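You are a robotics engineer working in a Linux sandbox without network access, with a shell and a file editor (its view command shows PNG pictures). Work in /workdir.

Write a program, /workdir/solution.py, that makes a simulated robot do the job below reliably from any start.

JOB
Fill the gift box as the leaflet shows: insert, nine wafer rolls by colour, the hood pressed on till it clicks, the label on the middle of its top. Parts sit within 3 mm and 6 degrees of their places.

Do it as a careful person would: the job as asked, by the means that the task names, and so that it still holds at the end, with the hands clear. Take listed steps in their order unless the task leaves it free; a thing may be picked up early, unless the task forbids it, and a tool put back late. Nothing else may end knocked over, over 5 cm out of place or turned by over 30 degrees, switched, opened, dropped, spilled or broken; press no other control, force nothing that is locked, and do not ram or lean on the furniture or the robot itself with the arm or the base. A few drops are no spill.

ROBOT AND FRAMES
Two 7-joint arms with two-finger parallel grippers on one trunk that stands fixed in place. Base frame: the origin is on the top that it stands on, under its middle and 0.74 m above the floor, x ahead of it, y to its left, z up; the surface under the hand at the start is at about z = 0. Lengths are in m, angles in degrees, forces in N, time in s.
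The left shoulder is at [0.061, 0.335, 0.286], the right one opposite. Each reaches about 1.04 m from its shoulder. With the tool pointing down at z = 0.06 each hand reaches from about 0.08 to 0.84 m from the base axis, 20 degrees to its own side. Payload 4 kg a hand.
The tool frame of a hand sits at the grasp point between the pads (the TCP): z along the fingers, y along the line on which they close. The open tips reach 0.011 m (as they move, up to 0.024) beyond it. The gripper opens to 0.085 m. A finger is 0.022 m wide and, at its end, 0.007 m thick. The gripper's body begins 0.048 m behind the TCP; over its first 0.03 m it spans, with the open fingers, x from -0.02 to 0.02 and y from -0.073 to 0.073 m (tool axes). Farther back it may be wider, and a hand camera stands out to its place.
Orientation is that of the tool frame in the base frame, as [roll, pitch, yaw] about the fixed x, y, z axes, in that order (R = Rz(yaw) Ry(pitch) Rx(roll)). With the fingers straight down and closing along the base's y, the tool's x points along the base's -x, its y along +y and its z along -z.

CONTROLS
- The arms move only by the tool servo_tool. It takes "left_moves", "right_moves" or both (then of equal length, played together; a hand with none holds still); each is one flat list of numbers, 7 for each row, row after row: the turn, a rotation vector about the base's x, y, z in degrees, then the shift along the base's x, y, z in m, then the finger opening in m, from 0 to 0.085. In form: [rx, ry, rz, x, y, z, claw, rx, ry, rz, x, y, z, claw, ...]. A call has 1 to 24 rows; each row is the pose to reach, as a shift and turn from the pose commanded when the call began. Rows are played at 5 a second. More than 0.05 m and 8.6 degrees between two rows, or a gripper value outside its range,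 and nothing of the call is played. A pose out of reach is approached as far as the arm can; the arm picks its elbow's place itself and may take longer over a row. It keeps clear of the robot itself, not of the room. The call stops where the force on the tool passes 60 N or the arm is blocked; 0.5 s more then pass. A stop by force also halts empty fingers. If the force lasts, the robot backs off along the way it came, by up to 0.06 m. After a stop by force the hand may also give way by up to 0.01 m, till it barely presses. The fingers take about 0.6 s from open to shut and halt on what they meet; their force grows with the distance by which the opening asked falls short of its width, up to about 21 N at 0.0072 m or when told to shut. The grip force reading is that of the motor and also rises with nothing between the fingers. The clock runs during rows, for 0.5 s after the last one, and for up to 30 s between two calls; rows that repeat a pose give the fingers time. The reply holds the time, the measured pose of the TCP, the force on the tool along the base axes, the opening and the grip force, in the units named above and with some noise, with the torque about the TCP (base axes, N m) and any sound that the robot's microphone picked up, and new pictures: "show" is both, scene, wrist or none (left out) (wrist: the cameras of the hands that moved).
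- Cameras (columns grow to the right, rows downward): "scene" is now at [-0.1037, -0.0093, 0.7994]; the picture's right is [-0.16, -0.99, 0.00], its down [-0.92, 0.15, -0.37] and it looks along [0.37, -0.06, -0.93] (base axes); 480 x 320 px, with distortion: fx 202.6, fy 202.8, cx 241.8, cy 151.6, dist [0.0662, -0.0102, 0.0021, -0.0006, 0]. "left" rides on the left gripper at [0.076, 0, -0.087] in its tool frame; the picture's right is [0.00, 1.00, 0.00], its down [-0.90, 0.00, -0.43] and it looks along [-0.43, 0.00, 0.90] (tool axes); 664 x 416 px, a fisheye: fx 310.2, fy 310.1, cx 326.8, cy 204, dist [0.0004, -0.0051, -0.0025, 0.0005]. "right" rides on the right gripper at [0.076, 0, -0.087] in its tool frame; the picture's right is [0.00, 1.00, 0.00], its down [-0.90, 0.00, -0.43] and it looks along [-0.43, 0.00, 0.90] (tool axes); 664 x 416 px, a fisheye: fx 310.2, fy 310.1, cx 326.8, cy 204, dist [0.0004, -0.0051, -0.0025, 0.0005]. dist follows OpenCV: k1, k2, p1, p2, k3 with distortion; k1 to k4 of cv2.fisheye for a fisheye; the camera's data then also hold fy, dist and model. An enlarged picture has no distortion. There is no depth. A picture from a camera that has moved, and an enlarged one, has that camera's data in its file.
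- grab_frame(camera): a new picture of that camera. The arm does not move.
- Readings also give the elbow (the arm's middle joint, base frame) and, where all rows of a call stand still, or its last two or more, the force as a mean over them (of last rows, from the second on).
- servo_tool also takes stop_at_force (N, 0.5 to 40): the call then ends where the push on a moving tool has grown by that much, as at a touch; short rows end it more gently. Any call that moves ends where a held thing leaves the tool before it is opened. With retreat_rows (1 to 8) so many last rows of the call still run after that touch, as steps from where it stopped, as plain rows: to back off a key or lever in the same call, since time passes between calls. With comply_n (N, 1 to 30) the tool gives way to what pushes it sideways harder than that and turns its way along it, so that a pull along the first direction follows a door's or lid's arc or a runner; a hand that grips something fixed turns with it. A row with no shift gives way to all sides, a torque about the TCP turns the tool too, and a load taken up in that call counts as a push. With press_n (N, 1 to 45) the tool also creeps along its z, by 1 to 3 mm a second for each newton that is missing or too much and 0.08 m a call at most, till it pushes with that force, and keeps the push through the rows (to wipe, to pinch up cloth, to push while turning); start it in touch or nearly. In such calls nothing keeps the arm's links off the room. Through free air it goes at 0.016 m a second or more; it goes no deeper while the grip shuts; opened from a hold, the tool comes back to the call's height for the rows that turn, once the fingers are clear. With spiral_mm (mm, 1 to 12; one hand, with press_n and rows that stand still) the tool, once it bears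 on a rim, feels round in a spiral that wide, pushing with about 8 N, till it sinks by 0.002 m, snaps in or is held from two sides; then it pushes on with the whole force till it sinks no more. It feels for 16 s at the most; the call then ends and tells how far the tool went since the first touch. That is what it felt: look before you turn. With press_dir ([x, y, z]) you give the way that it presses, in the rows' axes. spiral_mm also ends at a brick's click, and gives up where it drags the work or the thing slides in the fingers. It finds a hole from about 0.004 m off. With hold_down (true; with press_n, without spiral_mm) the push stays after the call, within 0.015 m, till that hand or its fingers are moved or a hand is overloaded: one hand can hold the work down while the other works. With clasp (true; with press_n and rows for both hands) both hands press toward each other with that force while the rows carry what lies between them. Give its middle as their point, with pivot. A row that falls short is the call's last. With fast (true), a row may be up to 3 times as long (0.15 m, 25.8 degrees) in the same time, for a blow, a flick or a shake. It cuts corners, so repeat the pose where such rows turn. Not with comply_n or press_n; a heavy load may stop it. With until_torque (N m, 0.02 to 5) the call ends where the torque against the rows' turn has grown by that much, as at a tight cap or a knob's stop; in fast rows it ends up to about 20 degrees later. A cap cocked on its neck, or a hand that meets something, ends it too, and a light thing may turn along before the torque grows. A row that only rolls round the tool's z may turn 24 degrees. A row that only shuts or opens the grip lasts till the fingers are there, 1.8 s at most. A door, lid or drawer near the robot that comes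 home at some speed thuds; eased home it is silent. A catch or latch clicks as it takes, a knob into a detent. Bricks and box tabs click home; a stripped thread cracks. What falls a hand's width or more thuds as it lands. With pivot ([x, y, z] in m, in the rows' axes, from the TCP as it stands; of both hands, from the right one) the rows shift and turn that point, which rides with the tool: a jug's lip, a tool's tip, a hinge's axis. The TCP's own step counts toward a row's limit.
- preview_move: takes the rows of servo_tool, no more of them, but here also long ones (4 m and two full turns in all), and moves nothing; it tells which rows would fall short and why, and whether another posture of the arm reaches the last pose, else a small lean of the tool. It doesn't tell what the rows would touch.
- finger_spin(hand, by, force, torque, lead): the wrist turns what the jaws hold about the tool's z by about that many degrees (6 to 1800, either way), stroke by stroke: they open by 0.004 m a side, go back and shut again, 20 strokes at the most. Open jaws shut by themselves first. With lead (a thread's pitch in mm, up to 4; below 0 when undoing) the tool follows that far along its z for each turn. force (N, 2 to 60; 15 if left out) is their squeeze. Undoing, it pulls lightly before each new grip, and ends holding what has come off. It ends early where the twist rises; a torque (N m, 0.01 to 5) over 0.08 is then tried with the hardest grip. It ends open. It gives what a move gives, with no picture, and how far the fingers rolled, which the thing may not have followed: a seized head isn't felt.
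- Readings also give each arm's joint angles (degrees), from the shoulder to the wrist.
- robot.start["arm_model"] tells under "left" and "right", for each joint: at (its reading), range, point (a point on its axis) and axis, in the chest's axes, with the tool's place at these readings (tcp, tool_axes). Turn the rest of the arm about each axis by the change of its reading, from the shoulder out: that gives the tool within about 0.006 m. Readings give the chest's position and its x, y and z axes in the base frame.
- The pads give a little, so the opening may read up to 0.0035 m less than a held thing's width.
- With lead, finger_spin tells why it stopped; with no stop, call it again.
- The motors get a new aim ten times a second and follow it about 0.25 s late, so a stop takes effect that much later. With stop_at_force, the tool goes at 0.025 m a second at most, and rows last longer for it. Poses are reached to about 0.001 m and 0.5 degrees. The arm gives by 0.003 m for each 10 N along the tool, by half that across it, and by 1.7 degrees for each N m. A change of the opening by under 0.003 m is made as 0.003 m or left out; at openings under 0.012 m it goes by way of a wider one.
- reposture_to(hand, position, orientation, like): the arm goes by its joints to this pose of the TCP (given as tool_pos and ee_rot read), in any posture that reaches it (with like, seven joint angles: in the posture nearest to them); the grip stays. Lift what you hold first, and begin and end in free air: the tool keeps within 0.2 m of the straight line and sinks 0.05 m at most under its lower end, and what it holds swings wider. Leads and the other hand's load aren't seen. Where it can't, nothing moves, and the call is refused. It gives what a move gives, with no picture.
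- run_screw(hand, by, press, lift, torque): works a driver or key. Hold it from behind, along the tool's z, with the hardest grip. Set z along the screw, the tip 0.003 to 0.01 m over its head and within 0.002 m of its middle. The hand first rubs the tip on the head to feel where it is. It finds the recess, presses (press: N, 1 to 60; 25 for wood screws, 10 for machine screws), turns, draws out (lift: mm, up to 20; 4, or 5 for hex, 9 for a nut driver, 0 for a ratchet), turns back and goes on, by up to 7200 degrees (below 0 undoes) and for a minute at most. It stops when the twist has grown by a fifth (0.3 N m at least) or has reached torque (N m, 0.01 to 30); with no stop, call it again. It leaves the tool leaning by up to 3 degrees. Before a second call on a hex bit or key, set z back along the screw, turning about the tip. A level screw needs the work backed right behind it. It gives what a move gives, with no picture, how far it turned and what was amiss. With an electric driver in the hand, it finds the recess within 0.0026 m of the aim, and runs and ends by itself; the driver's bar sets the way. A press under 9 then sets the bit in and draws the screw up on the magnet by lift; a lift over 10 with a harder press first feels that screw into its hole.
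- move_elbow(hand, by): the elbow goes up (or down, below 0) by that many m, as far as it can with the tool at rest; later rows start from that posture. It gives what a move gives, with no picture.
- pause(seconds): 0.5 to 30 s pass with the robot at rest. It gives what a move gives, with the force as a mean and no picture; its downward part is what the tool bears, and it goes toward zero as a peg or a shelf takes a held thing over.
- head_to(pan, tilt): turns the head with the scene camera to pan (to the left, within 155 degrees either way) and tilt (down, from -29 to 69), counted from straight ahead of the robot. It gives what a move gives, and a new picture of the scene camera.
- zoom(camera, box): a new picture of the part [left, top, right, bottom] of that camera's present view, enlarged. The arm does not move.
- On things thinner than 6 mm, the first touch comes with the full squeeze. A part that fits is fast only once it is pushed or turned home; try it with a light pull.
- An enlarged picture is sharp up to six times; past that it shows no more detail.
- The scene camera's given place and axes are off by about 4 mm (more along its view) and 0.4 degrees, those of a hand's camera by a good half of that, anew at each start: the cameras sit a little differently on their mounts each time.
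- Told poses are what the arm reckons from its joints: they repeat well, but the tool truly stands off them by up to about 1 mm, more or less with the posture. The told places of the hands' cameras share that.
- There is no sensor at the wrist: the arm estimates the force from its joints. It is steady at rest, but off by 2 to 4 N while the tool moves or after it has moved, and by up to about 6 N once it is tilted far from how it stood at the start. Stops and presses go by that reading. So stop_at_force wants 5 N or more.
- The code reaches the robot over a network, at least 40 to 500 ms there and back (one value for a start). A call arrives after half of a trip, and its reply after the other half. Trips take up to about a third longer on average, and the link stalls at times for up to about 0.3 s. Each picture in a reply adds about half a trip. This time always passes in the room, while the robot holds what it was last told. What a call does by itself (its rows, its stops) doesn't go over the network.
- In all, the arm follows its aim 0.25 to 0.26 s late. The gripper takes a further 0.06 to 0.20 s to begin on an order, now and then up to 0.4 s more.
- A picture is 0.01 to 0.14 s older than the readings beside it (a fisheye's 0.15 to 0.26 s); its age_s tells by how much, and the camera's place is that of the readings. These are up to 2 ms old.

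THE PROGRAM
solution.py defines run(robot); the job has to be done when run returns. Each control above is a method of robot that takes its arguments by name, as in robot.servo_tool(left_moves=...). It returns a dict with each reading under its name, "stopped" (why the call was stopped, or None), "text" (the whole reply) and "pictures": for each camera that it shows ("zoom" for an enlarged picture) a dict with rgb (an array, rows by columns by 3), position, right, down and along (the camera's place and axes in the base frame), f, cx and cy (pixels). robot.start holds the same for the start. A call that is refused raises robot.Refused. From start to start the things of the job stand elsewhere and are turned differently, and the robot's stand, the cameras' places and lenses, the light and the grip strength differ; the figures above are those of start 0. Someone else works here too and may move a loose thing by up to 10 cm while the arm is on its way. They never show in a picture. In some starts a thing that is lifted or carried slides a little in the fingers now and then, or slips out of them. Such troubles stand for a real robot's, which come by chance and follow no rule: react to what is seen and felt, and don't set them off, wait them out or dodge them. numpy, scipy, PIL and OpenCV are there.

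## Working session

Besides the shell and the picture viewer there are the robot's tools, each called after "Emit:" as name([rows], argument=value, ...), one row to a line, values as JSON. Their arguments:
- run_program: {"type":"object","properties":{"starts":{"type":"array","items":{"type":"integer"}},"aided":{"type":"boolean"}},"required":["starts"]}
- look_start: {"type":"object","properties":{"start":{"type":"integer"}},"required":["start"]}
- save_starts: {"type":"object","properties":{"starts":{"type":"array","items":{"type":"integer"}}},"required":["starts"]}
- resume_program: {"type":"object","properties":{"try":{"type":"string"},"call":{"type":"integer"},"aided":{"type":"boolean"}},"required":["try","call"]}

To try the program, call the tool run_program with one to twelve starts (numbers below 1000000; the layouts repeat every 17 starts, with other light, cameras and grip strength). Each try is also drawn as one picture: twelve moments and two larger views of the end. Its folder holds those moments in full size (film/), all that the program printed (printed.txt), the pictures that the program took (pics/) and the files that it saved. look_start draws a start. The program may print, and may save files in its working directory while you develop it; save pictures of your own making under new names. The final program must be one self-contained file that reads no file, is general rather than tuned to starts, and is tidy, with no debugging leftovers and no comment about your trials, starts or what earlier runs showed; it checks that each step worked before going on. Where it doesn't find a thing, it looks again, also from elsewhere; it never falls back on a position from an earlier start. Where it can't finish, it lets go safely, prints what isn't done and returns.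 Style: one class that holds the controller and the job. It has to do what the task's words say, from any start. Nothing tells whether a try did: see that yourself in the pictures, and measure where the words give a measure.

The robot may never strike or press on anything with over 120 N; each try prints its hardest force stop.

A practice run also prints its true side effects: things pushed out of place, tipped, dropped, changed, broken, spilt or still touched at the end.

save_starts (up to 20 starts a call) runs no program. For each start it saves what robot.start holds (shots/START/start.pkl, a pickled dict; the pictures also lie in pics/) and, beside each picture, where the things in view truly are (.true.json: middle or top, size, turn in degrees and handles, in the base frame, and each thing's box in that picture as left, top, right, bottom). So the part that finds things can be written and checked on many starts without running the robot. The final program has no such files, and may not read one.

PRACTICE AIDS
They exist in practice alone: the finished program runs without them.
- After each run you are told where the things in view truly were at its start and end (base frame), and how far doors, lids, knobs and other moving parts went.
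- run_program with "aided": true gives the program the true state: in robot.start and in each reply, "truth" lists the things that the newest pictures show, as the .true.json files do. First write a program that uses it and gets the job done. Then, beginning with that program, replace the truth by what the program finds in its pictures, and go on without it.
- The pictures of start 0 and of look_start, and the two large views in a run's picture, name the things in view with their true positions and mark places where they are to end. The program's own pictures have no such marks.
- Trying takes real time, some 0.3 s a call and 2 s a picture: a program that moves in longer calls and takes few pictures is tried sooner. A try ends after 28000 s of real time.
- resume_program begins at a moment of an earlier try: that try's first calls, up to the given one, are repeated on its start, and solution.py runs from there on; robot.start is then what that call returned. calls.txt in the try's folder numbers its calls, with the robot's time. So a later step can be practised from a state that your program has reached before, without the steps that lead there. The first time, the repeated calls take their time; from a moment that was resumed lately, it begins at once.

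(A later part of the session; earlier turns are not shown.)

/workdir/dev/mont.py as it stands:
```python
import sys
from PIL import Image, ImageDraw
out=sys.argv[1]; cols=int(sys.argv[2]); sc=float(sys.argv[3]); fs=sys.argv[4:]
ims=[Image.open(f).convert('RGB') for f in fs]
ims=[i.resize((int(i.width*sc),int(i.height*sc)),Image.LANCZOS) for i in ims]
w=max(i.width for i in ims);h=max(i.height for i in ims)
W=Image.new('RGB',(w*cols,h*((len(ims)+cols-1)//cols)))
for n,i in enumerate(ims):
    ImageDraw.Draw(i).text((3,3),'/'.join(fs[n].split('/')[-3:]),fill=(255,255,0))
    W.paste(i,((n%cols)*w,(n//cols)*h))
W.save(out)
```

Emit:
run_program(starts=[17,18,19,20,21,22,23,24,25,26,27,28], aided=true)

```text
start 17: the program ran to its end; ended at 11 s after 9 calls; force stops 0; side effects: none; picture: runs/004_start17/film.png
truly, at the start (base frame, m): gift box base middle [0.246, -0.003, 0.01], turned 116.0 degrees; holed insert middle [0.193, 0.294, 0.015], turned -115.0 degrees; pink wafer roll middle [0.215, -0.168, 0.048], turned -90.0 degrees; pink wafer roll middle [0.215, -0.22, 0.048], turned -90.0 degrees; pink wafer roll middle [0.215, -0.272, 0.048], turned -90.0 degrees; pink wafer roll middle [0.265, -0.168, 0.048], turned -90.0 degrees; chocolate wafer roll middle [0.265, -0.22, 0.048], turned -90.0 degrees; chocolate wafer roll middle [0.265, -0.272, 0.048], turned -90.0 degrees; green wafer roll middle [0.315, -0.168, 0.048], turned -90.0 degrees; green wafer roll middle [0.315, -0.22, 0.048], turned -90.0 degrees; green wafer roll middle [0.315, -0.272, 0.048], turned -90.0 degrees; gift label middle [0.385, 0.103, 0.046], turned -104.0 degrees; clear hood middle [0.309, 0.214, 0.043], turned -93.0 degrees; leaflet middle [0.58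, -0.001, 0.133], turned -88.0 degrees; label block middle [0.41, 0.097, 0.023], turned -104.0 degrees; roll rack middle [0.265, -0.22, 0.015], turned -90.0 degrees
truly, at the end (base frame, m): gift box base middle [0.246, -0.003, 0.01], turned 116.0 degrees; holed insert middle [0.193, 0.294, 0.015], turned -115.0 degrees; pink wafer roll middle [0.215, -0.168, 0.048], turned -90.0 degrees; pink wafer roll middle [0.215, -0.22, 0.048], turned -90.0 degrees; pink wafer roll middle [0.215, -0.272, 0.048], turned -90.0 degrees; pink wafer roll middle [0.265, -0.168, 0.048], turned -90.0 degrees; chocolate wafer roll middle [0.265, -0.22, 0.048], turned -90.0 degrees; chocolate wafer roll middle [0.265, -0.272, 0.048], turned -90.0 degrees; green wafer roll middle [0.315, -0.168, 0.048], turned -90.0 degrees; green wafer roll middle [0.315, -0.22, 0.048], turned -90.0 degrees; green wafer roll middle [0.315, -0.272, 0.048], turned -90.0 degrees; gift label middle [0.385, 0.103, 0.046], turned -104.0 degrees; clear hood middle [0.309, 0.214, 0.043], turned -93.0 degrees; tea towel middle [0.224, 0.57, 0.023], its own corners [[0.286, 0.671, 0.034], [0.172, 0.653, 0.001], [0.217, 0.522, 0.058], [0.32, 0.506, 0.005]], 26% lying open
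leaf [np.float64(174.68482475416465), np.float64(46.38964376094417), np.float64(309.68482475416465), np.float64(136.38964376094418)] {'position': array([-0.0927,  0.    ,  0.8083]), 'right': array([ 9.e-04, -1.e+00,  0.e+00]), 'down': array([-8.66e-01, -7.00e-04, -5.00e-01]), 'along': array([ 5.00e-01,  4.00e-04, -8.66e-01]), 'f': 806.6, 'cx': 240.8, 'cy': 374.3, 'age_s': 0.028} (320, 480, 3)

start 18: the program ran to its end; ended at 12 s after 9 calls; force stops 0; side effects: none; picture: runs/004_start18/film.png
truly, at the start (base frame, m): gift box base middle [0.293, -0.139, 0.01], turned 40.0 degrees; holed insert middle [0.23, 0.103, 0.015], turned -94.0 degrees; pink wafer roll middle [0.265, -0.268, 0.048], turned -90.0 degrees; pink wafer roll middle [0.265, -0.32, 0.048], turned -90.0 degrees; pink wafer roll middle [0.265, -0.372, 0.048], turned -90.0 degrees; pink wafer roll middle [0.315, -0.268, 0.048], turned -90.0 degrees; chocolate wafer roll middle [0.315, -0.32, 0.048], turned -90.0 degrees; chocolate wafer roll middle [0.315, -0.372, 0.048], turned -90.0 degrees; green wafer roll middle [0.365, -0.268, 0.048], turned -90.0 degrees; green wafer roll middle [0.365, -0.32, 0.048], turned -90.0 degrees; green wafer roll middle [0.365, -0.372, 0.048], turned -90.0 degrees; gift label middle [0.42, -0.031, 0.046], turned -89.0 degrees; clear hood middle [0.376, 0.118, 0.043], turned -70.0 degrees; label block middle [0.446, -0.031, 0.023], turned -89.0 degrees; leaflet middle [0.632, -0.025, 0.133], turned -90.0 degrees; roll rack middle [0.315, -0.32, 0.015], turned -90.0 degrees
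truly, at the end (base frame, m): gift box base middle [0.293, -0.139, 0.01], turned 40.0 degrees; holed insert middle [0.23, 0.103, 0.015], turned -94.0 degrees; pink wafer roll middle [0.265, -0.268, 0.048], turned -90.0 degrees; pink wafer roll middle [0.265, -0.32, 0.048], turned -90.0 degrees; pink wafer roll middle [0.265, -0.372, 0.048], turned -90.0 degrees; pink wafer roll middle [0.315, -0.268, 0.048], turned -90.0 degrees; chocolate wafer roll middle [0.315, -0.32, 0.048], turned -90.0 degrees; chocolate wafer roll middle [0.315, -0.372, 0.048], turned -90.0 degrees; green wafer roll middle [0.365, -0.268, 0.048], turned -90.0 degrees; green wafer roll middle [0.365, -0.32, 0.048], turned -90.0 degrees; green wafer roll middle [0.365, -0.372, 0.048], turned -90.0 degrees; gift label middle [0.42, -0.031, 0.046], turned -89.0 degrees; clear hood middle [0.376, 0.118, 0.043], turned -70.0 degrees; tea towel middle [0.274, 0.469, 0.023], its own corners [[0.337, 0.571, 0.034], [0.222, 0.553, 0.001], [0.267, 0.422, 0.058], [0.371, 0.406, 0.005]], 26% lying open; roll rack middle [0.315, -0.32, 0.015], turned -90.0 degrees
leaf [np.float64(179.7092395137333), np.float64(40.54465118770837), np.float64(314.70923951373334), np.float64(130.54465118770838)] {'position': array([-9.280e-02, -1.000e-04,  8.082e-01]), 'right': array([-0.0014, -1.    ,  0.    ]), 'down': array([-0.8664,  0.0012, -0.4994]), 'along': array([ 4.994e-01, -7.000e-04, -8.664e-01]), 'f': 765.5, 'cx': 223.3, 'cy': 395.1, 'age_s': 0.021} (320, 480, 3)

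start 19: the program ran to its end; ended at 9 s after 9 calls; force stops 0; side effects: none; picture: runs/004_start19/film.png
truly, at the start (base frame, m): gift box base middle [0.245, 0.01, 0.01], turned -46.0 degrees; holed insert middle [0.216, 0.294, 0.015], turned -84.0 degrees; pink wafer roll middle [0.215, -0.168, 0.048], turned -90.0 degrees; pink wafer roll middle [0.215, -0.22, 0.048], turned -90.0 degrees; pink wafer roll middle [0.215, -0.272, 0.048], turned -90.0 degrees; pink wafer roll middle [0.265, -0.168, 0.048], turned -90.0 degrees; chocolate wafer roll middle [0.265, -0.22, 0.048], turned -90.0 degrees; chocolate wafer roll middle [0.265, -0.272, 0.048], turned -90.0 degrees; green wafer roll middle [0.315, -0.168, 0.048], turned -90.0 degrees; green wafer roll middle [0.315, -0.22, 0.048], turned -90.0 degrees; green wafer roll middle [0.315, -0.272, 0.048], turned -90.0 degrees; gift label middle [0.362, 0.056, 0.046], turned -67.0 degrees; clear hood middle [0.298, 0.275, 0.043], turned -93.0 degrees; label block middle [0.386, 0.066, 0.023], turned -67.0 degrees; leaflet middle [0.59, -0.071, 0.133], turned -90.0 degrees; roll rack middle [0.265, -0.22, 0.015], turned -90.0 degrees
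truly, at the end (base frame, m): gift box base middle [0.245, 0.01, 0.01], turned -46.0 degrees; holed insert middle [0.216, 0.294, 0.015], turned -84.0 degrees; pink wafer roll middle [0.215, -0.168, 0.048], turned -90.0 degrees; pink wafer roll middle [0.215, -0.22, 0.048], turned -90.0 degrees; pink wafer roll middle [0.215, -0.272, 0.048], turned -90.0 degrees; pink wafer roll middle [0.265, -0.168, 0.048], turned -90.0 degrees; chocolate wafer roll middle [0.265, -0.22, 0.048], turned -90.0 degrees; chocolate wafer roll middle [0.265, -0.272, 0.048], turned -90.0 degrees; green wafer roll middle [0.315, -0.168, 0.048], turned -90.0 degrees; green wafer roll middle [0.315, -0.22, 0.048], turned -90.0 degrees; green wafer roll middle [0.315, -0.272, 0.048], turned -90.0 degrees; gift label middle [0.362, 0.056, 0.046], turned -67.0 degrees; clear hood middle [0.298, 0.275, 0.043], turned -93.0 degrees; tea towel middle [0.224, 0.569, 0.023], its own corners [[0.287, 0.671, 0.034], [0.172, 0.653, 0.001], [0.217, 0.522, 0.058], [0.321, 0.506, 0.005]], 26% lying open
leaf [np.float64(192.9027524936712), np.float64(39.454684632667934), np.float64(327.9027524936712), np.float64(129.45468463266792)] {'position': array([-0.0927, -0.    ,  0.8083]), 'right': array([-0.001, -1.   ,  0.   ]), 'down': array([-8.659e-01,  8.000e-04, -5.001e-01]), 'along': array([ 5.001e-01, -5.000e-04, -8.659e-01]), 'f': 873.4, 'cx': 177.3, 'cy': 399.2, 'age_s': 0.119} (320, 480, 3)

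start 20: the program ran to its end; ended at 8 s after 9 calls; force stops 0; side effects: none; picture: runs/004_start20/film.png
truly, at the start (base frame, m): gift box base middle [0.212, -0.076, 0.01], turned -91.0 degrees; holed insert middle [0.136, 0.199, 0.015], turned -96.0 degrees; pink wafer roll middle [0.165, -0.218, 0.048], turned -90.0 degrees; pink wafer roll middle [0.165, -0.27, 0.048], turned -90.0 degrees; pink wafer roll middle [0.165, -0.322, 0.048], turned -90.0 degrees; pink wafer roll middle [0.215, -0.218, 0.048], turned -90.0 degrees; chocolate wafer roll middle [0.215, -0.27, 0.048], turned -90.0 degrees; chocolate wafer roll middle [0.215, -0.322, 0.048], turned -90.0 degrees; green wafer roll middle [0.265, -0.218, 0.048], turned -90.0 degrees; green wafer roll middle [0.265, -0.27, 0.048], turned -90.0 degrees; green wafer roll middle [0.265, -0.322, 0.048], turned -90.0 degrees; gift label middle [0.298, 0.01, 0.046], turned -74.0 degrees; clear hood middle [0.263, 0.188, 0.043], turned -85.0 degrees; leaflet middle [0.521, -0.157, 0.133], turned -85.0 degrees; label block middle [0.323, 0.018, 0.023], turned -74.0 degrees; roll rack middle [0.215, -0.27, 0.015], turned -90.0 degrees
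truly, at the end (base frame, m): gift box base middle [0.212, -0.076, 0.01], turned -91.0 degrees; holed insert middle [0.136, 0.199, 0.015], turned -96.0 degrees; pink wafer roll middle [0.165, -0.218, 0.048], turned -90.0 degrees; pink wafer roll middle [0.165, -0.27, 0.048], turned -90.0 degrees; pink wafer roll middle [0.165, -0.322, 0.048], turned -90.0 degrees; pink wafer roll middle [0.215, -0.218, 0.048], turned -90.0 degrees; chocolate wafer roll middle [0.215, -0.27, 0.048], turned -90.0 degrees; chocolate wafer roll middle [0.215, -0.322, 0.048], turned -90.0 degrees; green wafer roll middle [0.265, -0.218, 0.048], turned -90.0 degrees; green wafer roll middle [0.265, -0.27, 0.048], turned -90.0 degrees; green wafer roll middle [0.265, -0.322, 0.048], turned -90.0 degrees; gift label middle [0.298, 0.01, 0.046], turned -74.0 degrees; clear hood middle [0.263, 0.188, 0.043], turned -85.0 degrees; tea towel middle [0.174, 0.519, 0.023], its own corners [[0.237, 0.621, 0.034], [0.122, 0.603, 0.001], [0.167, 0.472, 0.058], [0.271, 0.456, 0.005]], 26% lying open
leaf [np.float64(212.71153581031234), np.float64(59.26160067649293), np.float64(347.71153581031234), np.float64(149.26160067649295)] {'position': array([-9.270e-02,  1.000e-04,  8.082e-01]), 'right': array([ 0.0011, -1.    ,  0.    ]), 'down': array([-0.8664, -0.0009, -0.4994]), 'along': array([ 4.994e-01,  5.000e-04, -8.664e-01]), 'f': 777.5, 'cx': 106.9, 'cy': 329.2, 'age_s': 0.015} (320, 480, 3)

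start 21: the program ran to its end; ended at 9 s after 9 calls; force stops 0; side effects: none; picture: runs/004_start21/film.png
truly, at the start (base frame, m): gift box base middle [0.277, -0.093, 0.01], turned 157.0 degrees; holed insert middle [0.235, 0.137, 0.015], turned -52.0 degrees; pink wafer roll middle [0.265, -0.218, 0.048], turned -90.0 degrees; pink wafer roll middle [0.265, -0.27, 0.048], turned -90.0 degrees; pink wafer roll middle [0.265, -0.322, 0.048], turned -90.0 degrees; pink wafer roll middle [0.315, -0.218, 0.048], turned -90.0 degrees; chocolate wafer roll middle [0.315, -0.27, 0.048], turned -90.0 degrees; chocolate wafer roll middle [0.315, -0.322, 0.048], turned -90.0 degrees; green wafer roll middle [0.365, -0.218, 0.048], turned -90.0 degrees; green wafer roll middle [0.365, -0.27, 0.048], turned -90.0 degrees; green wafer roll middle [0.365, -0.322, 0.048], turned -90.0 degrees; gift label middle [0.41, 0.001, 0.046], turned -75.0 degrees; clear hood middle [0.353, 0.225, 0.043], turned 88.0 degrees; label block middle [0.435, 0.008, 0.023], turned -75.0 degrees; leaflet middle [0.62, -0.055, 0.133], turned -86.0 degrees; roll rack middle [0.315, -0.27, 0.015], turned -90.0 degrees
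truly, at the end (base frame, m): gift box base middle [0.277, -0.093, 0.01], turned 157.0 degrees; holed insert middle [0.235, 0.137, 0.015], turned -52.0 degrees; pink wafer roll middle [0.265, -0.218, 0.048], turned -90.0 degrees; pink wafer roll middle [0.265, -0.27, 0.048], turned -90.0 degrees; pink wafer roll middle [0.265, -0.322, 0.048], turned -90.0 degrees; pink wafer roll middle [0.315, -0.218, 0.048], turned -90.0 degrees; chocolate wafer roll middle [0.315, -0.27, 0.048], turned -90.0 degrees; chocolate wafer roll middle [0.315, -0.322, 0.048], turned -90.0 degrees; green wafer roll middle [0.365, -0.218, 0.048], turned -90.0 degrees; green wafer roll middle [0.365, -0.27, 0.048], turned -90.0 degrees; green wafer roll middle [0.365, -0.322, 0.048], turned -90.0 degrees; gift label middle [0.41, 0.001, 0.046], turned -75.0 degrees; clear hood middle [0.353, 0.225, 0.043], turned 88.0 degrees; tea towel middle [0.274, 0.52, 0.023], its own corners [[0.336, 0.621, 0.034], [0.222, 0.603, 0.001], [0.267, 0.472, 0.058], [0.37, 0.456, 0.005]], 26% lying open; roll rack middle [0.315, -0.27, 0.015], turned -90.0 degrees
leaf [np.float64(186.35599577488776), np.float64(45.66716790880943), np.float64(321.3559957748878), np.float64(135.66716790880943)] {'position': array([-0.0926,  0.    ,  0.8083]), 'right': array([ 2.e-04, -1.e+00,  0.e+00]), 'down': array([-8.653e-01, -2.000e-04, -5.012e-01]), 'along': array([ 5.012e-01,  1.000e-04, -8.653e-01]), 'f': 734.9, 'cx': 198.8, 'cy': 377.6, 'age_s': 0.103} (320, 480, 3)

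start 22: the program ran to its end; ended at 8 s after 9 calls; force stops 0; side effects: none; picture: runs/004_start22/film.png
truly, at the start (base frame, m): gift box base middle [0.265, 0.066, 0.01], turned -173.0 degrees; holed insert middle [0.194, 0.294, 0.015], turned -105.0 degrees; pink wafer roll middle [0.215, -0.068, 0.048], turned -90.0 degrees; pink wafer roll middle [0.215, -0.12, 0.048], turned -90.0 degrees; pink wafer roll middle [0.215, -0.172, 0.048], turned -90.0 degrees; pink wafer roll middle [0.265, -0.068, 0.048], turned -90.0 degrees; chocolate wafer roll middle [0.265, -0.12, 0.048], turned -90.0 degrees; chocolate wafer roll middle [0.265, -0.172, 0.048], turned -90.0 degrees; green wafer roll middle [0.315, -0.068, 0.048], turned -90.0 degrees; green wafer roll middle [0.315, -0.12, 0.048], turned -90.0 degrees; green wafer roll middle [0.315, -0.172, 0.048], turned -90.0 degrees; gift label middle [0.382, 0.156, 0.046], turned -95.0 degrees; clear hood middle [0.336, 0.305, 0.043], turned 132.0 degrees; leaflet middle [0.562, 0.038, 0.133], turned -92.0 degrees; label block middle [0.408, 0.154, 0.023], turned -95.0 degrees; roll rack middle [0.265, -0.12, 0.015], turned -90.0 degrees
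truly, at the end (base frame, m): gift box base middle [0.265, 0.066, 0.01], turned -173.0 degrees; holed insert middle [0.194, 0.294, 0.015], turned -105.0 degrees; pink wafer roll middle [0.215, -0.068, 0.048], turned -90.0 degrees; pink wafer roll middle [0.215, -0.12, 0.048], turned -90.0 degrees; pink wafer roll middle [0.215, -0.172, 0.048], turned -90.0 degrees; pink wafer roll middle [0.265, -0.068, 0.048], turned -90.0 degrees; chocolate wafer roll middle [0.265, -0.12, 0.048], turned -90.0 degrees; chocolate wafer roll middle [0.265, -0.172, 0.048], turned -90.0 degrees; green wafer roll middle [0.315, -0.068, 0.048], turned -90.0 degrees; green wafer roll middle [0.315, -0.12, 0.048], turned -90.0 degrees; green wafer roll middle [0.315, -0.172, 0.048], turned -90.0 degrees; gift label middle [0.382, 0.156, 0.046], turned -95.0 degrees; clear hood middle [0.336, 0.305, 0.043], turned 132.0 degrees; roll rack middle [0.265, -0.12, 0.015], turned -90.0 degrees; leaflet middle [0.562, 0.038, 0.133], turned -92.0 degrees; tea towel middle [0.224, 0.67, 0.023], its own corners [[0.286, 0.771, 0.034], [0.172, 0.753, 0.001], [0.217, 0.622, 0.058], [0.32, 0.606, 0.005]], 26% lying open
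STOP stopped in row 4 (right hand): the arm was blocked; the commanded pose is now the measured one
leaf [np.float64(166.21006508354932), np.float64(58.96169083420452), np.float64(301.21006508354935), np.float64(148.96169083420452)] {'position': array([-9.280e-02, -1.000e-04,  8.082e-01]), 'right': array([-0.0017, -1.    ,  0.    ]), 'down': array([-0.8669,  0.0015, -0.4985]), 'along': array([ 4.985e-01, -8.000e-04, -8.669e-01]), 'f': 672.0, 'cx': 268.8, 'cy': 332.0, 'age_s': 0.026} (320, 480, 3)

start 23: the program ran to its end; ended at 9 s after 9 calls; force stops 0; side effects: none; picture: runs/004_start23/film.png
truly, at the start (base frame, m): gift box base middle [0.229, -0.049, 0.01], turned -75.0 degrees; holed insert middle [0.14, 0.191, 0.015], turned -68.0 degrees; pink wafer roll middle [0.16, -0.216, 0.048], turned -88.0 degrees; pink wafer roll middle [0.162, -0.268, 0.048], turned -88.0 degrees; pink wafer roll middle [0.163, -0.32, 0.048], turned -88.0 degrees; pink wafer roll middle [0.21, -0.215, 0.048], turned -88.0 degrees; chocolate wafer roll middle [0.212, -0.267, 0.048], turned -88.0 degrees; chocolate wafer roll middle [0.213, -0.319, 0.048], turned -88.0 degrees; green wafer roll middle [0.26, -0.213, 0.048], turned -88.0 degrees; green wafer roll middle [0.262, -0.265, 0.048], turned -88.0 degrees; green wafer roll middle [0.263, -0.317, 0.048], turned -88.0 degrees; gift label middle [0.331, 0.059, 0.046], turned -99.0 degrees; clear hood middle [0.279, 0.232, 0.043], turned -96.0 degrees; leaflet middle [0.528, -0.085, 0.133], turned -86.0 degrees; label block middle [0.357, 0.055, 0.023], turned -99.0 degrees; roll rack middle [0.212, -0.267, 0.015], turned -88.0 degrees
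truly, at the end (base frame, m): gift box base middle [0.229, -0.049, 0.01], turned -75.0 degrees; holed insert middle [0.14, 0.191, 0.015], turned -68.0 degrees; pink wafer roll middle [0.16, -0.216, 0.048], turned -88.0 degrees; pink wafer roll middle [0.162, -0.268, 0.048], turned -88.0 degrees; pink wafer roll middle [0.163, -0.32, 0.048], turned -88.0 degrees; pink wafer roll middle [0.21, -0.215, 0.048], turned -88.0 degrees; chocolate wafer roll middle [0.212, -0.267, 0.048], turned -88.0 degrees; chocolate wafer roll middle [0.213, -0.319, 0.048], turned -88.0 degrees; green wafer roll middle [0.26, -0.213, 0.048], turned -88.0 degrees; green wafer roll middle [0.262, -0.265, 0.048], turned -88.0 degrees; green wafer roll middle [0.263, -0.317, 0.048], turned -88.0 degrees; gift label middle [0.331, 0.059, 0.046], turned -99.0 degrees; clear hood middle [0.279, 0.232, 0.043], turned -96.0 degrees; tea towel middle [0.174, 0.52, 0.023], its own corners [[0.236, 0.621, 0.034], [0.122, 0.603, 0.001], [0.167, 0.472, 0.058], [0.27, 0.456, 0.005]], 26% lying open
leaf [np.float64(196.60270660034354), np.float64(53.07728374812652), np.float64(331.60270660034354), np.float64(143.07728374812652)] {'position': array([-9.290e-02, -1.000e-04,  8.081e-01]), 'right': array([-9.e-04, -1.e+00,  0.e+00]), 'down': array([-8.671e-01,  8.000e-04, -4.981e-01]), 'along': array([ 4.981e-01, -5.000e-04, -8.671e-01]), 'f': 844.1, 'cx': 163.3, 'cy': 349.9, 'age_s': 0.028} (320, 480, 3)

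start 24: the program ran to its end; ended at 9 s after 9 calls; force stops 0; side effects: none; picture: runs/004_start24/film.png
truly, at the start (base frame, m): gift box base middle [0.215, -0.003, 0.01], turned -112.0 degrees; holed insert middle [0.171, 0.254, 0.015], turned 84.0 degrees; pink wafer roll middle [0.164, -0.209, 0.048], turned -90.0 degrees; pink wafer roll middle [0.164, -0.261, 0.048], turned -90.0 degrees; pink wafer roll middle [0.164, -0.313, 0.048], turned -90.0 degrees; pink wafer roll middle [0.214, -0.209, 0.048], turned -90.0 degrees; chocolate wafer roll middle [0.214, -0.261, 0.048], turned -90.0 degrees; chocolate wafer roll middle [0.214, -0.313, 0.048], turned -90.0 degrees; green wafer roll middle [0.264, -0.209, 0.048], turned -90.0 degrees; green wafer roll middle [0.264, -0.261, 0.048], turned -90.0 degrees; green wafer roll middle [0.264, -0.313, 0.048], turned -90.0 degrees; gift label middle [0.326, -0.01, 0.046], turned -94.0 degrees; clear hood middle [0.285, 0.233, 0.043], turned -102.0 degrees; leaflet middle [0.503, -0.075, 0.133], turned -90.0 degrees; label block middle [0.352, -0.012, 0.023], turned -94.0 degrees; roll rack middle [0.214, -0.261, 0.015], turned -90.0 degrees
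truly, at the end (base frame, m): gift box base middle [0.215, -0.003, 0.01], turned -112.0 degrees; holed insert middle [0.171, 0.254, 0.015], turned 84.0 degrees; pink wafer roll middle [0.164, -0.209, 0.048], turned -90.0 degrees; pink wafer roll middle [0.164, -0.261, 0.048], turned -90.0 degrees; pink wafer roll middle [0.164, -0.313, 0.048], turned -90.0 degrees; pink wafer roll middle [0.214, -0.209, 0.048], turned -90.0 degrees; chocolate wafer roll middle [0.214, -0.261, 0.048], turned -90.0 degrees; chocolate wafer roll middle [0.214, -0.313, 0.048], turned -90.0 degrees; green wafer roll middle [0.264, -0.209, 0.048], turned -90.0 degrees; green wafer roll middle [0.264, -0.261, 0.048], turned -90.0 degrees; green wafer roll middle [0.264, -0.313, 0.048], turned -90.0 degrees; gift label middle [0.326, -0.01, 0.046], turned -94.0 degrees; clear hood middle [0.285, 0.233, 0.043], turned -102.0 degrees; tea towel middle [0.174, 0.519, 0.023], its own corners [[0.237, 0.621, 0.034], [0.122, 0.603, 0.001], [0.167, 0.472, 0.058], [0.271, 0.456, 0.005]], 26% lying open
leaf [np.float64(192.6286660799447), np.float64(62.65154688567466), np.float64(327.6286660799447), np.float64(152.65154688567466)] {'position': array([-0.0928, -0.    ,  0.8082]), 'right': array([-1.e-04, -1.e+00,  0.e+00]), 'down': array([-8.666e-01,  1.000e-04, -4.989e-01]), 'along': array([ 0.4989,  0.    , -0.8666]), 'f': 771.4, 'cx': 177.6, 'cy': 318.1, 'age_s': 0.022} (320, 480, 3)

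start 25: the program ran to its end; ended at 6 s after 9 calls; force stops 0; side effects: none; picture: runs/004_start25/film.png
truly, at the start (base frame, m): gift box base middle [0.241, 0.013, 0.01], turned 17.0 degrees; holed insert middle [0.204, 0.194, 0.015], turned 99.0 degrees; pink wafer roll middle [0.21, -0.166, 0.048], turned -94.0 degrees; pink wafer roll middle [0.206, -0.217, 0.048], turned -94.0 degrees; pink wafer roll middle [0.202, -0.269, 0.048], turned -94.0 degrees; pink wafer roll middle [0.26, -0.169, 0.048], turned -94.0 degrees; chocolate wafer roll middle [0.256, -0.221, 0.048], turned -94.0 degrees; chocolate wafer roll middle [0.252, -0.273, 0.048], turned -94.0 degrees; green wafer roll middle [0.31, -0.173, 0.048], turned -94.0 degrees; green wafer roll middle [0.306, -0.225, 0.048], turned -94.0 degrees; green wafer roll middle [0.302, -0.277, 0.048], turned -94.0 degrees; gift label middle [0.402, 0.039, 0.046], turned -85.0 degrees; clear hood middle [0.336, 0.245, 0.043], turned -88.0 degrees; leaflet middle [0.586, -0.023, 0.133], turned -90.0 degrees; label block middle [0.428, 0.041, 0.023], turned -85.0 degrees; roll rack middle [0.256, -0.221, 0.015], turned -94.0 degrees
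truly, at the end (base frame, m): gift box base middle [0.241, 0.013, 0.01], turned 17.0 degrees; holed insert middle [0.204, 0.194, 0.015], turned 99.0 degrees; pink wafer roll middle [0.21, -0.166, 0.048], turned -94.0 degrees; pink wafer roll middle [0.206, -0.217, 0.048], turned -94.0 degrees; pink wafer roll middle [0.202, -0.269, 0.048], turned -94.0 degrees; pink wafer roll middle [0.26, -0.169, 0.048], turned -94.0 degrees; chocolate wafer roll middle [0.256, -0.221, 0.048], turned -94.0 degrees; chocolate wafer roll middle [0.252, -0.273, 0.048], turned -94.0 degrees; green wafer roll middle [0.31, -0.173, 0.048], turned -94.0 degrees; green wafer roll middle [0.306, -0.225, 0.048], turned -94.0 degrees; green wafer roll middle [0.302, -0.277, 0.048], turned -94.0 degrees; gift label middle [0.402, 0.039, 0.046], turned -85.0 degrees; clear hood middle [0.336, 0.245, 0.043], turned -88.0 degrees; roll rack middle [0.256, -0.221, 0.015], turned -94.0 degrees; leaflet middle [0.586, -0.023, 0.133], turned -90.0 degrees; tea towel middle [0.224, 0.57, 0.023], its own corners [[0.286, 0.671, 0.034], [0.172, 0.653, 0.001], [0.217, 0.522, 0.058], [0.32, 0.506, 0.005]], 26% lying open
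STOP stopped in row 3 (right hand): the arm was blocked (upper arm on something outside); the commanded pose is now the measured one
leaf [np.float64(179.84080315680293), np.float64(47.15386766776322), np.float64(314.84080315680296), np.float64(137.15386766776322)] {'position': array([-9.280e-02,  1.000e-04,  8.083e-01]), 'right': array([ 5.e-04, -1.e+00,  1.e-04]), 'down': array([-8.660e-01, -5.000e-04, -5.001e-01]), 'along': array([ 5.001e-01,  2.000e-04, -8.660e-01]), 'f': 782.3, 'cx': 223.3, 'cy': 370.7, 'age_s': 0.028} (320, 480, 3)

start 26: the program ran to its end; ended at 13 s after 9 calls; force stops 0; side effects: none; picture: runs/004_start26/film.png
truly, at the start (base frame, m): gift box base middle [0.311, -0.084, 0.01], turned -28.0 degrees; holed insert middle [0.245, 0.183, 0.015], turned 78.0 degrees; pink wafer roll middle [0.265, -0.268, 0.048], turned -90.0 degrees; pink wafer roll middle [0.265, -0.32, 0.048], turned -90.0 degrees; pink wafer roll middle [0.265, -0.372, 0.048], turned -90.0 degrees; pink wafer roll middle [0.315, -0.268, 0.048], turned -90.0 degrees; chocolate wafer roll middle [0.315, -0.32, 0.048], turned -90.0 degrees; chocolate wafer roll middle [0.315, -0.372, 0.048], turned -90.0 degrees; green wafer roll middle [0.365, -0.268, 0.048], turned -90.0 degrees; green wafer roll middle [0.365, -0.32, 0.048], turned -90.0 degrees; green wafer roll middle [0.365, -0.372, 0.048], turned -90.0 degrees; gift label middle [0.448, 0.015, 0.046], turned -99.0 degrees; clear hood middle [0.35, 0.142, 0.043], turned -99.0 degrees; label block middle [0.474, 0.011, 0.023], turned -99.0 degrees; leaflet middle [0.644, -0.021, 0.133], turned -90.0 degrees; roll rack middle [0.315, -0.32, 0.015], turned -90.0 degrees
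truly, at the end (base frame, m): gift box base middle [0.311, -0.084, 0.01], turned -28.0 degrees; holed insert middle [0.245, 0.183, 0.015], turned 78.0 degrees; pink wafer roll middle [0.265, -0.268, 0.048], turned -90.0 degrees; pink wafer roll middle [0.265, -0.32, 0.048], turned -90.0 degrees; pink wafer roll middle [0.265, -0.372, 0.048], turned -90.0 degrees; pink wafer roll middle [0.315, -0.268, 0.048], turned -90.0 degrees; chocolate wafer roll middle [0.315, -0.32, 0.048], turned -90.0 degrees; chocolate wafer roll middle [0.315, -0.372, 0.048], turned -90.0 degrees; green wafer roll middle [0.365, -0.268, 0.048], turned -90.0 degrees; green wafer roll middle [0.365, -0.32, 0.048], turned -90.0 degrees; green wafer roll middle [0.365, -0.372, 0.048], turned -90.0 degrees; gift label middle [0.448, 0.015, 0.046], turned -99.0 degrees; clear hood middle [0.35, 0.142, 0.043], turned -99.0 degrees; tea towel middle [0.274, 0.47, 0.023], its own corners [[0.336, 0.571, 0.034], [0.222, 0.553, 0.001], [0.267, 0.422, 0.058], [0.37, 0.406, 0.005]], 26% lying open; roll rack middle [0.315, -0.32, 0.015], turned -90.0 degrees
leaf [np.float64(180.17941865714266), np.float64(25.848095812250207), np.float64(315.17941865714266), np.float64(115.84809581225021)] {'position': array([-9.280e-02,  1.000e-04,  8.082e-01]), 'right': array([ 0.0012, -1.    ,  0.    ]), 'down': array([-0.8663, -0.001 , -0.4995]), 'along': array([ 4.995e-01,  6.000e-04, -8.663e-01]), 'f': 908.2, 'cx': 219.7, 'cy': 448.1, 'age_s': 0.021} (320, 480, 3)

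start 27: the program ran to its end; ended at 9 s after 9 calls; force stops 0; side effects: none; picture: runs/004_start27/film.png
truly, at the start (base frame, m): gift box base middle [0.269, 0.012, 0.01], turned 178.0 degrees; holed insert middle [0.202, 0.268, 0.015], turned 119.0 degrees; pink wafer roll middle [0.215, -0.168, 0.048], turned -90.0 degrees; pink wafer roll middle [0.215, -0.22, 0.048], turned -90.0 degrees; pink wafer roll middle [0.215, -0.272, 0.048], turned -90.0 degrees; pink wafer roll middle [0.265, -0.168, 0.048], turned -90.0 degrees; chocolate wafer roll middle [0.265, -0.22, 0.048], turned -90.0 degrees; chocolate wafer roll middle [0.265, -0.272, 0.048], turned -90.0 degrees; green wafer roll middle [0.315, -0.168, 0.048], turned -90.0 degrees; green wafer roll middle [0.315, -0.22, 0.048], turned -90.0 degrees; green wafer roll middle [0.315, -0.272, 0.048], turned -90.0 degrees; gift label middle [0.387, 0.034, 0.046], turned -96.0 degrees; clear hood middle [0.338, 0.235, 0.043], turned -82.0 degrees; leaflet middle [0.567, -0.002, 0.133], turned -88.0 degrees; label block middle [0.412, 0.032, 0.023], turned -96.0 degrees; roll rack middle [0.265, -0.22, 0.015], turned -90.0 degrees
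truly, at the end (base frame, m): gift box base middle [0.269, 0.012, 0.01], turned 178.0 degrees; holed insert middle [0.202, 0.268, 0.015], turned 119.0 degrees; pink wafer roll middle [0.215, -0.168, 0.048], turned -90.0 degrees; pink wafer roll middle [0.215, -0.22, 0.048], turned -90.0 degrees; pink wafer roll middle [0.215, -0.272, 0.048], turned -90.0 degrees; pink wafer roll middle [0.265, -0.168, 0.048], turned -90.0 degrees; chocolate wafer roll middle [0.265, -0.22, 0.048], turned -90.0 degrees; chocolate wafer roll middle [0.265, -0.272, 0.048], turned -90.0 degrees; green wafer roll middle [0.315, -0.168, 0.048], turned -90.0 degrees; green wafer roll middle [0.315, -0.22, 0.048], turned -90.0 degrees; green wafer roll middle [0.315, -0.272, 0.048], turned -90.0 degrees; gift label middle [0.387, 0.034, 0.046], turned -96.0 degrees; clear hood middle [0.338, 0.235, 0.043], turned -82.0 degrees; roll rack middle [0.265, -0.22, 0.015], turned -90.0 degrees; tea towel middle [0.224, 0.57, 0.023], its own corners [[0.286, 0.671, 0.034], [0.172, 0.653, 0.001], [0.217, 0.522, 0.058], [0.32, 0.506, 0.005]], 26% lying open
STOP stopped in row 4 (right hand): the arm was blocked; the commanded pose is now the measured one
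leaf [np.float64(174.61766451169274), np.float64(60.25031287719132), np.float64(309.61766451169274), np.float64(150.25031287719133)] {'position': array([-9.270e-02,  1.000e-04,  8.083e-01]), 'right': array([-5.e-04, -1.e+00,  2.e-04]), 'down': array([-8.658e-01,  4.000e-04, -5.004e-01]), 'along': array([ 5.004e-01, -4.000e-04, -8.658e-01]), 'f': 649.4, 'cx': 240.8, 'cy': 324.9, 'age_s': 0.029} (320, 480, 3)

start 28: the program ran to its end; ended at 10 s after 9 calls; force stops 0; side effects: none; picture: runs/004_start28/film.png
truly, at the start (base frame, m): gift box base middle [0.272, 0.004, 0.01], turned 122.0 degrees; holed insert middle [0.213, 0.228, 0.015], turned 81.0 degrees; pink wafer roll middle [0.215, -0.168, 0.048], turned -90.0 degrees; pink wafer roll middle [0.215, -0.22, 0.048], turned -90.0 degrees; pink wafer roll middle [0.215, -0.272, 0.048], turned -90.0 degrees; pink wafer roll middle [0.265, -0.168, 0.048], turned -90.0 degrees; chocolate wafer roll middle [0.265, -0.22, 0.048], turned -90.0 degrees; chocolate wafer roll middle [0.265, -0.272, 0.048], turned -90.0 degrees; green wafer roll middle [0.315, -0.168, 0.048], turned -90.0 degrees; green wafer roll middle [0.315, -0.22, 0.048], turned -90.0 degrees; green wafer roll middle [0.315, -0.272, 0.048], turned -90.0 degrees; gift label middle [0.381, 0.076, 0.046], turned -105.0 degrees; clear hood middle [0.338, 0.246, 0.043], turned -98.0 degrees; leaflet middle [0.573, 0.01, 0.133], turned -94.0 degrees; label block middle [0.406, 0.069, 0.023], turned -105.0 degrees; roll rack middle [0.265, -0.22, 0.015], turned -90.0 degrees
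truly, at the end (base frame, m): gift box base middle [0.272, 0.004, 0.01], turned 122.0 degrees; holed insert middle [0.213, 0.228, 0.015], turned 81.0 degrees; pink wafer roll middle [0.215, -0.168, 0.048], turned -90.0 degrees; pink wafer roll middle [0.215, -0.22, 0.048], turned -90.0 degrees; pink wafer roll middle [0.215, -0.272, 0.048], turned -90.0 degrees; pink wafer roll middle [0.265, -0.168, 0.048], turned -90.0 degrees; chocolate wafer roll middle [0.265, -0.22, 0.048], turned -90.0 degrees; chocolate wafer roll middle [0.265, -0.272, 0.048], turned -90.0 degrees; green wafer roll middle [0.315, -0.168, 0.048], turned -90.0 degrees; green wafer roll middle [0.315, -0.22, 0.048], turned -90.0 degrees; green wafer roll middle [0.315, -0.272, 0.048], turned -90.0 degrees; gift label middle [0.381, 0.076, 0.046], turned -105.0 degrees; clear hood middle [0.338, 0.246, 0.043], turned -98.0 degrees; tea towel middle [0.224, 0.57, 0.023], its own corners [[0.286, 0.671, 0.034], [0.172, 0.653, 0.001], [0.217, 0.522, 0.058], [0.32, 0.506, 0.005]], 26% lying open
leaf [np.float64(171.7875384846731), np.float64(53.258918942895974), np.float64(306.78753848467306), np.float64(143.25891894289597)] {'position': array([-9.260e-02, -1.000e-04,  8.083e-01]), 'right': array([-0.0016, -1.    ,  0.    ]), 'down': array([-0.8654,  0.0014, -0.5011]), 'along': array([ 5.011e-01, -8.000e-04, -8.654e-01]), 'f': 734.7, 'cx': 251.3, 'cy': 349.5, 'age_s': 0.096} (320, 480, 3)
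```

```bash
cd /workdir; python3 dev/mont.py pics/a.png 4 0.95 runs/004_start*/leaf.png; python3 dev/mont.py pics/b.png 3 1.2 runs/004_start{22,25,27,18,20,23}/scene.png
```

```text
(no output)
```

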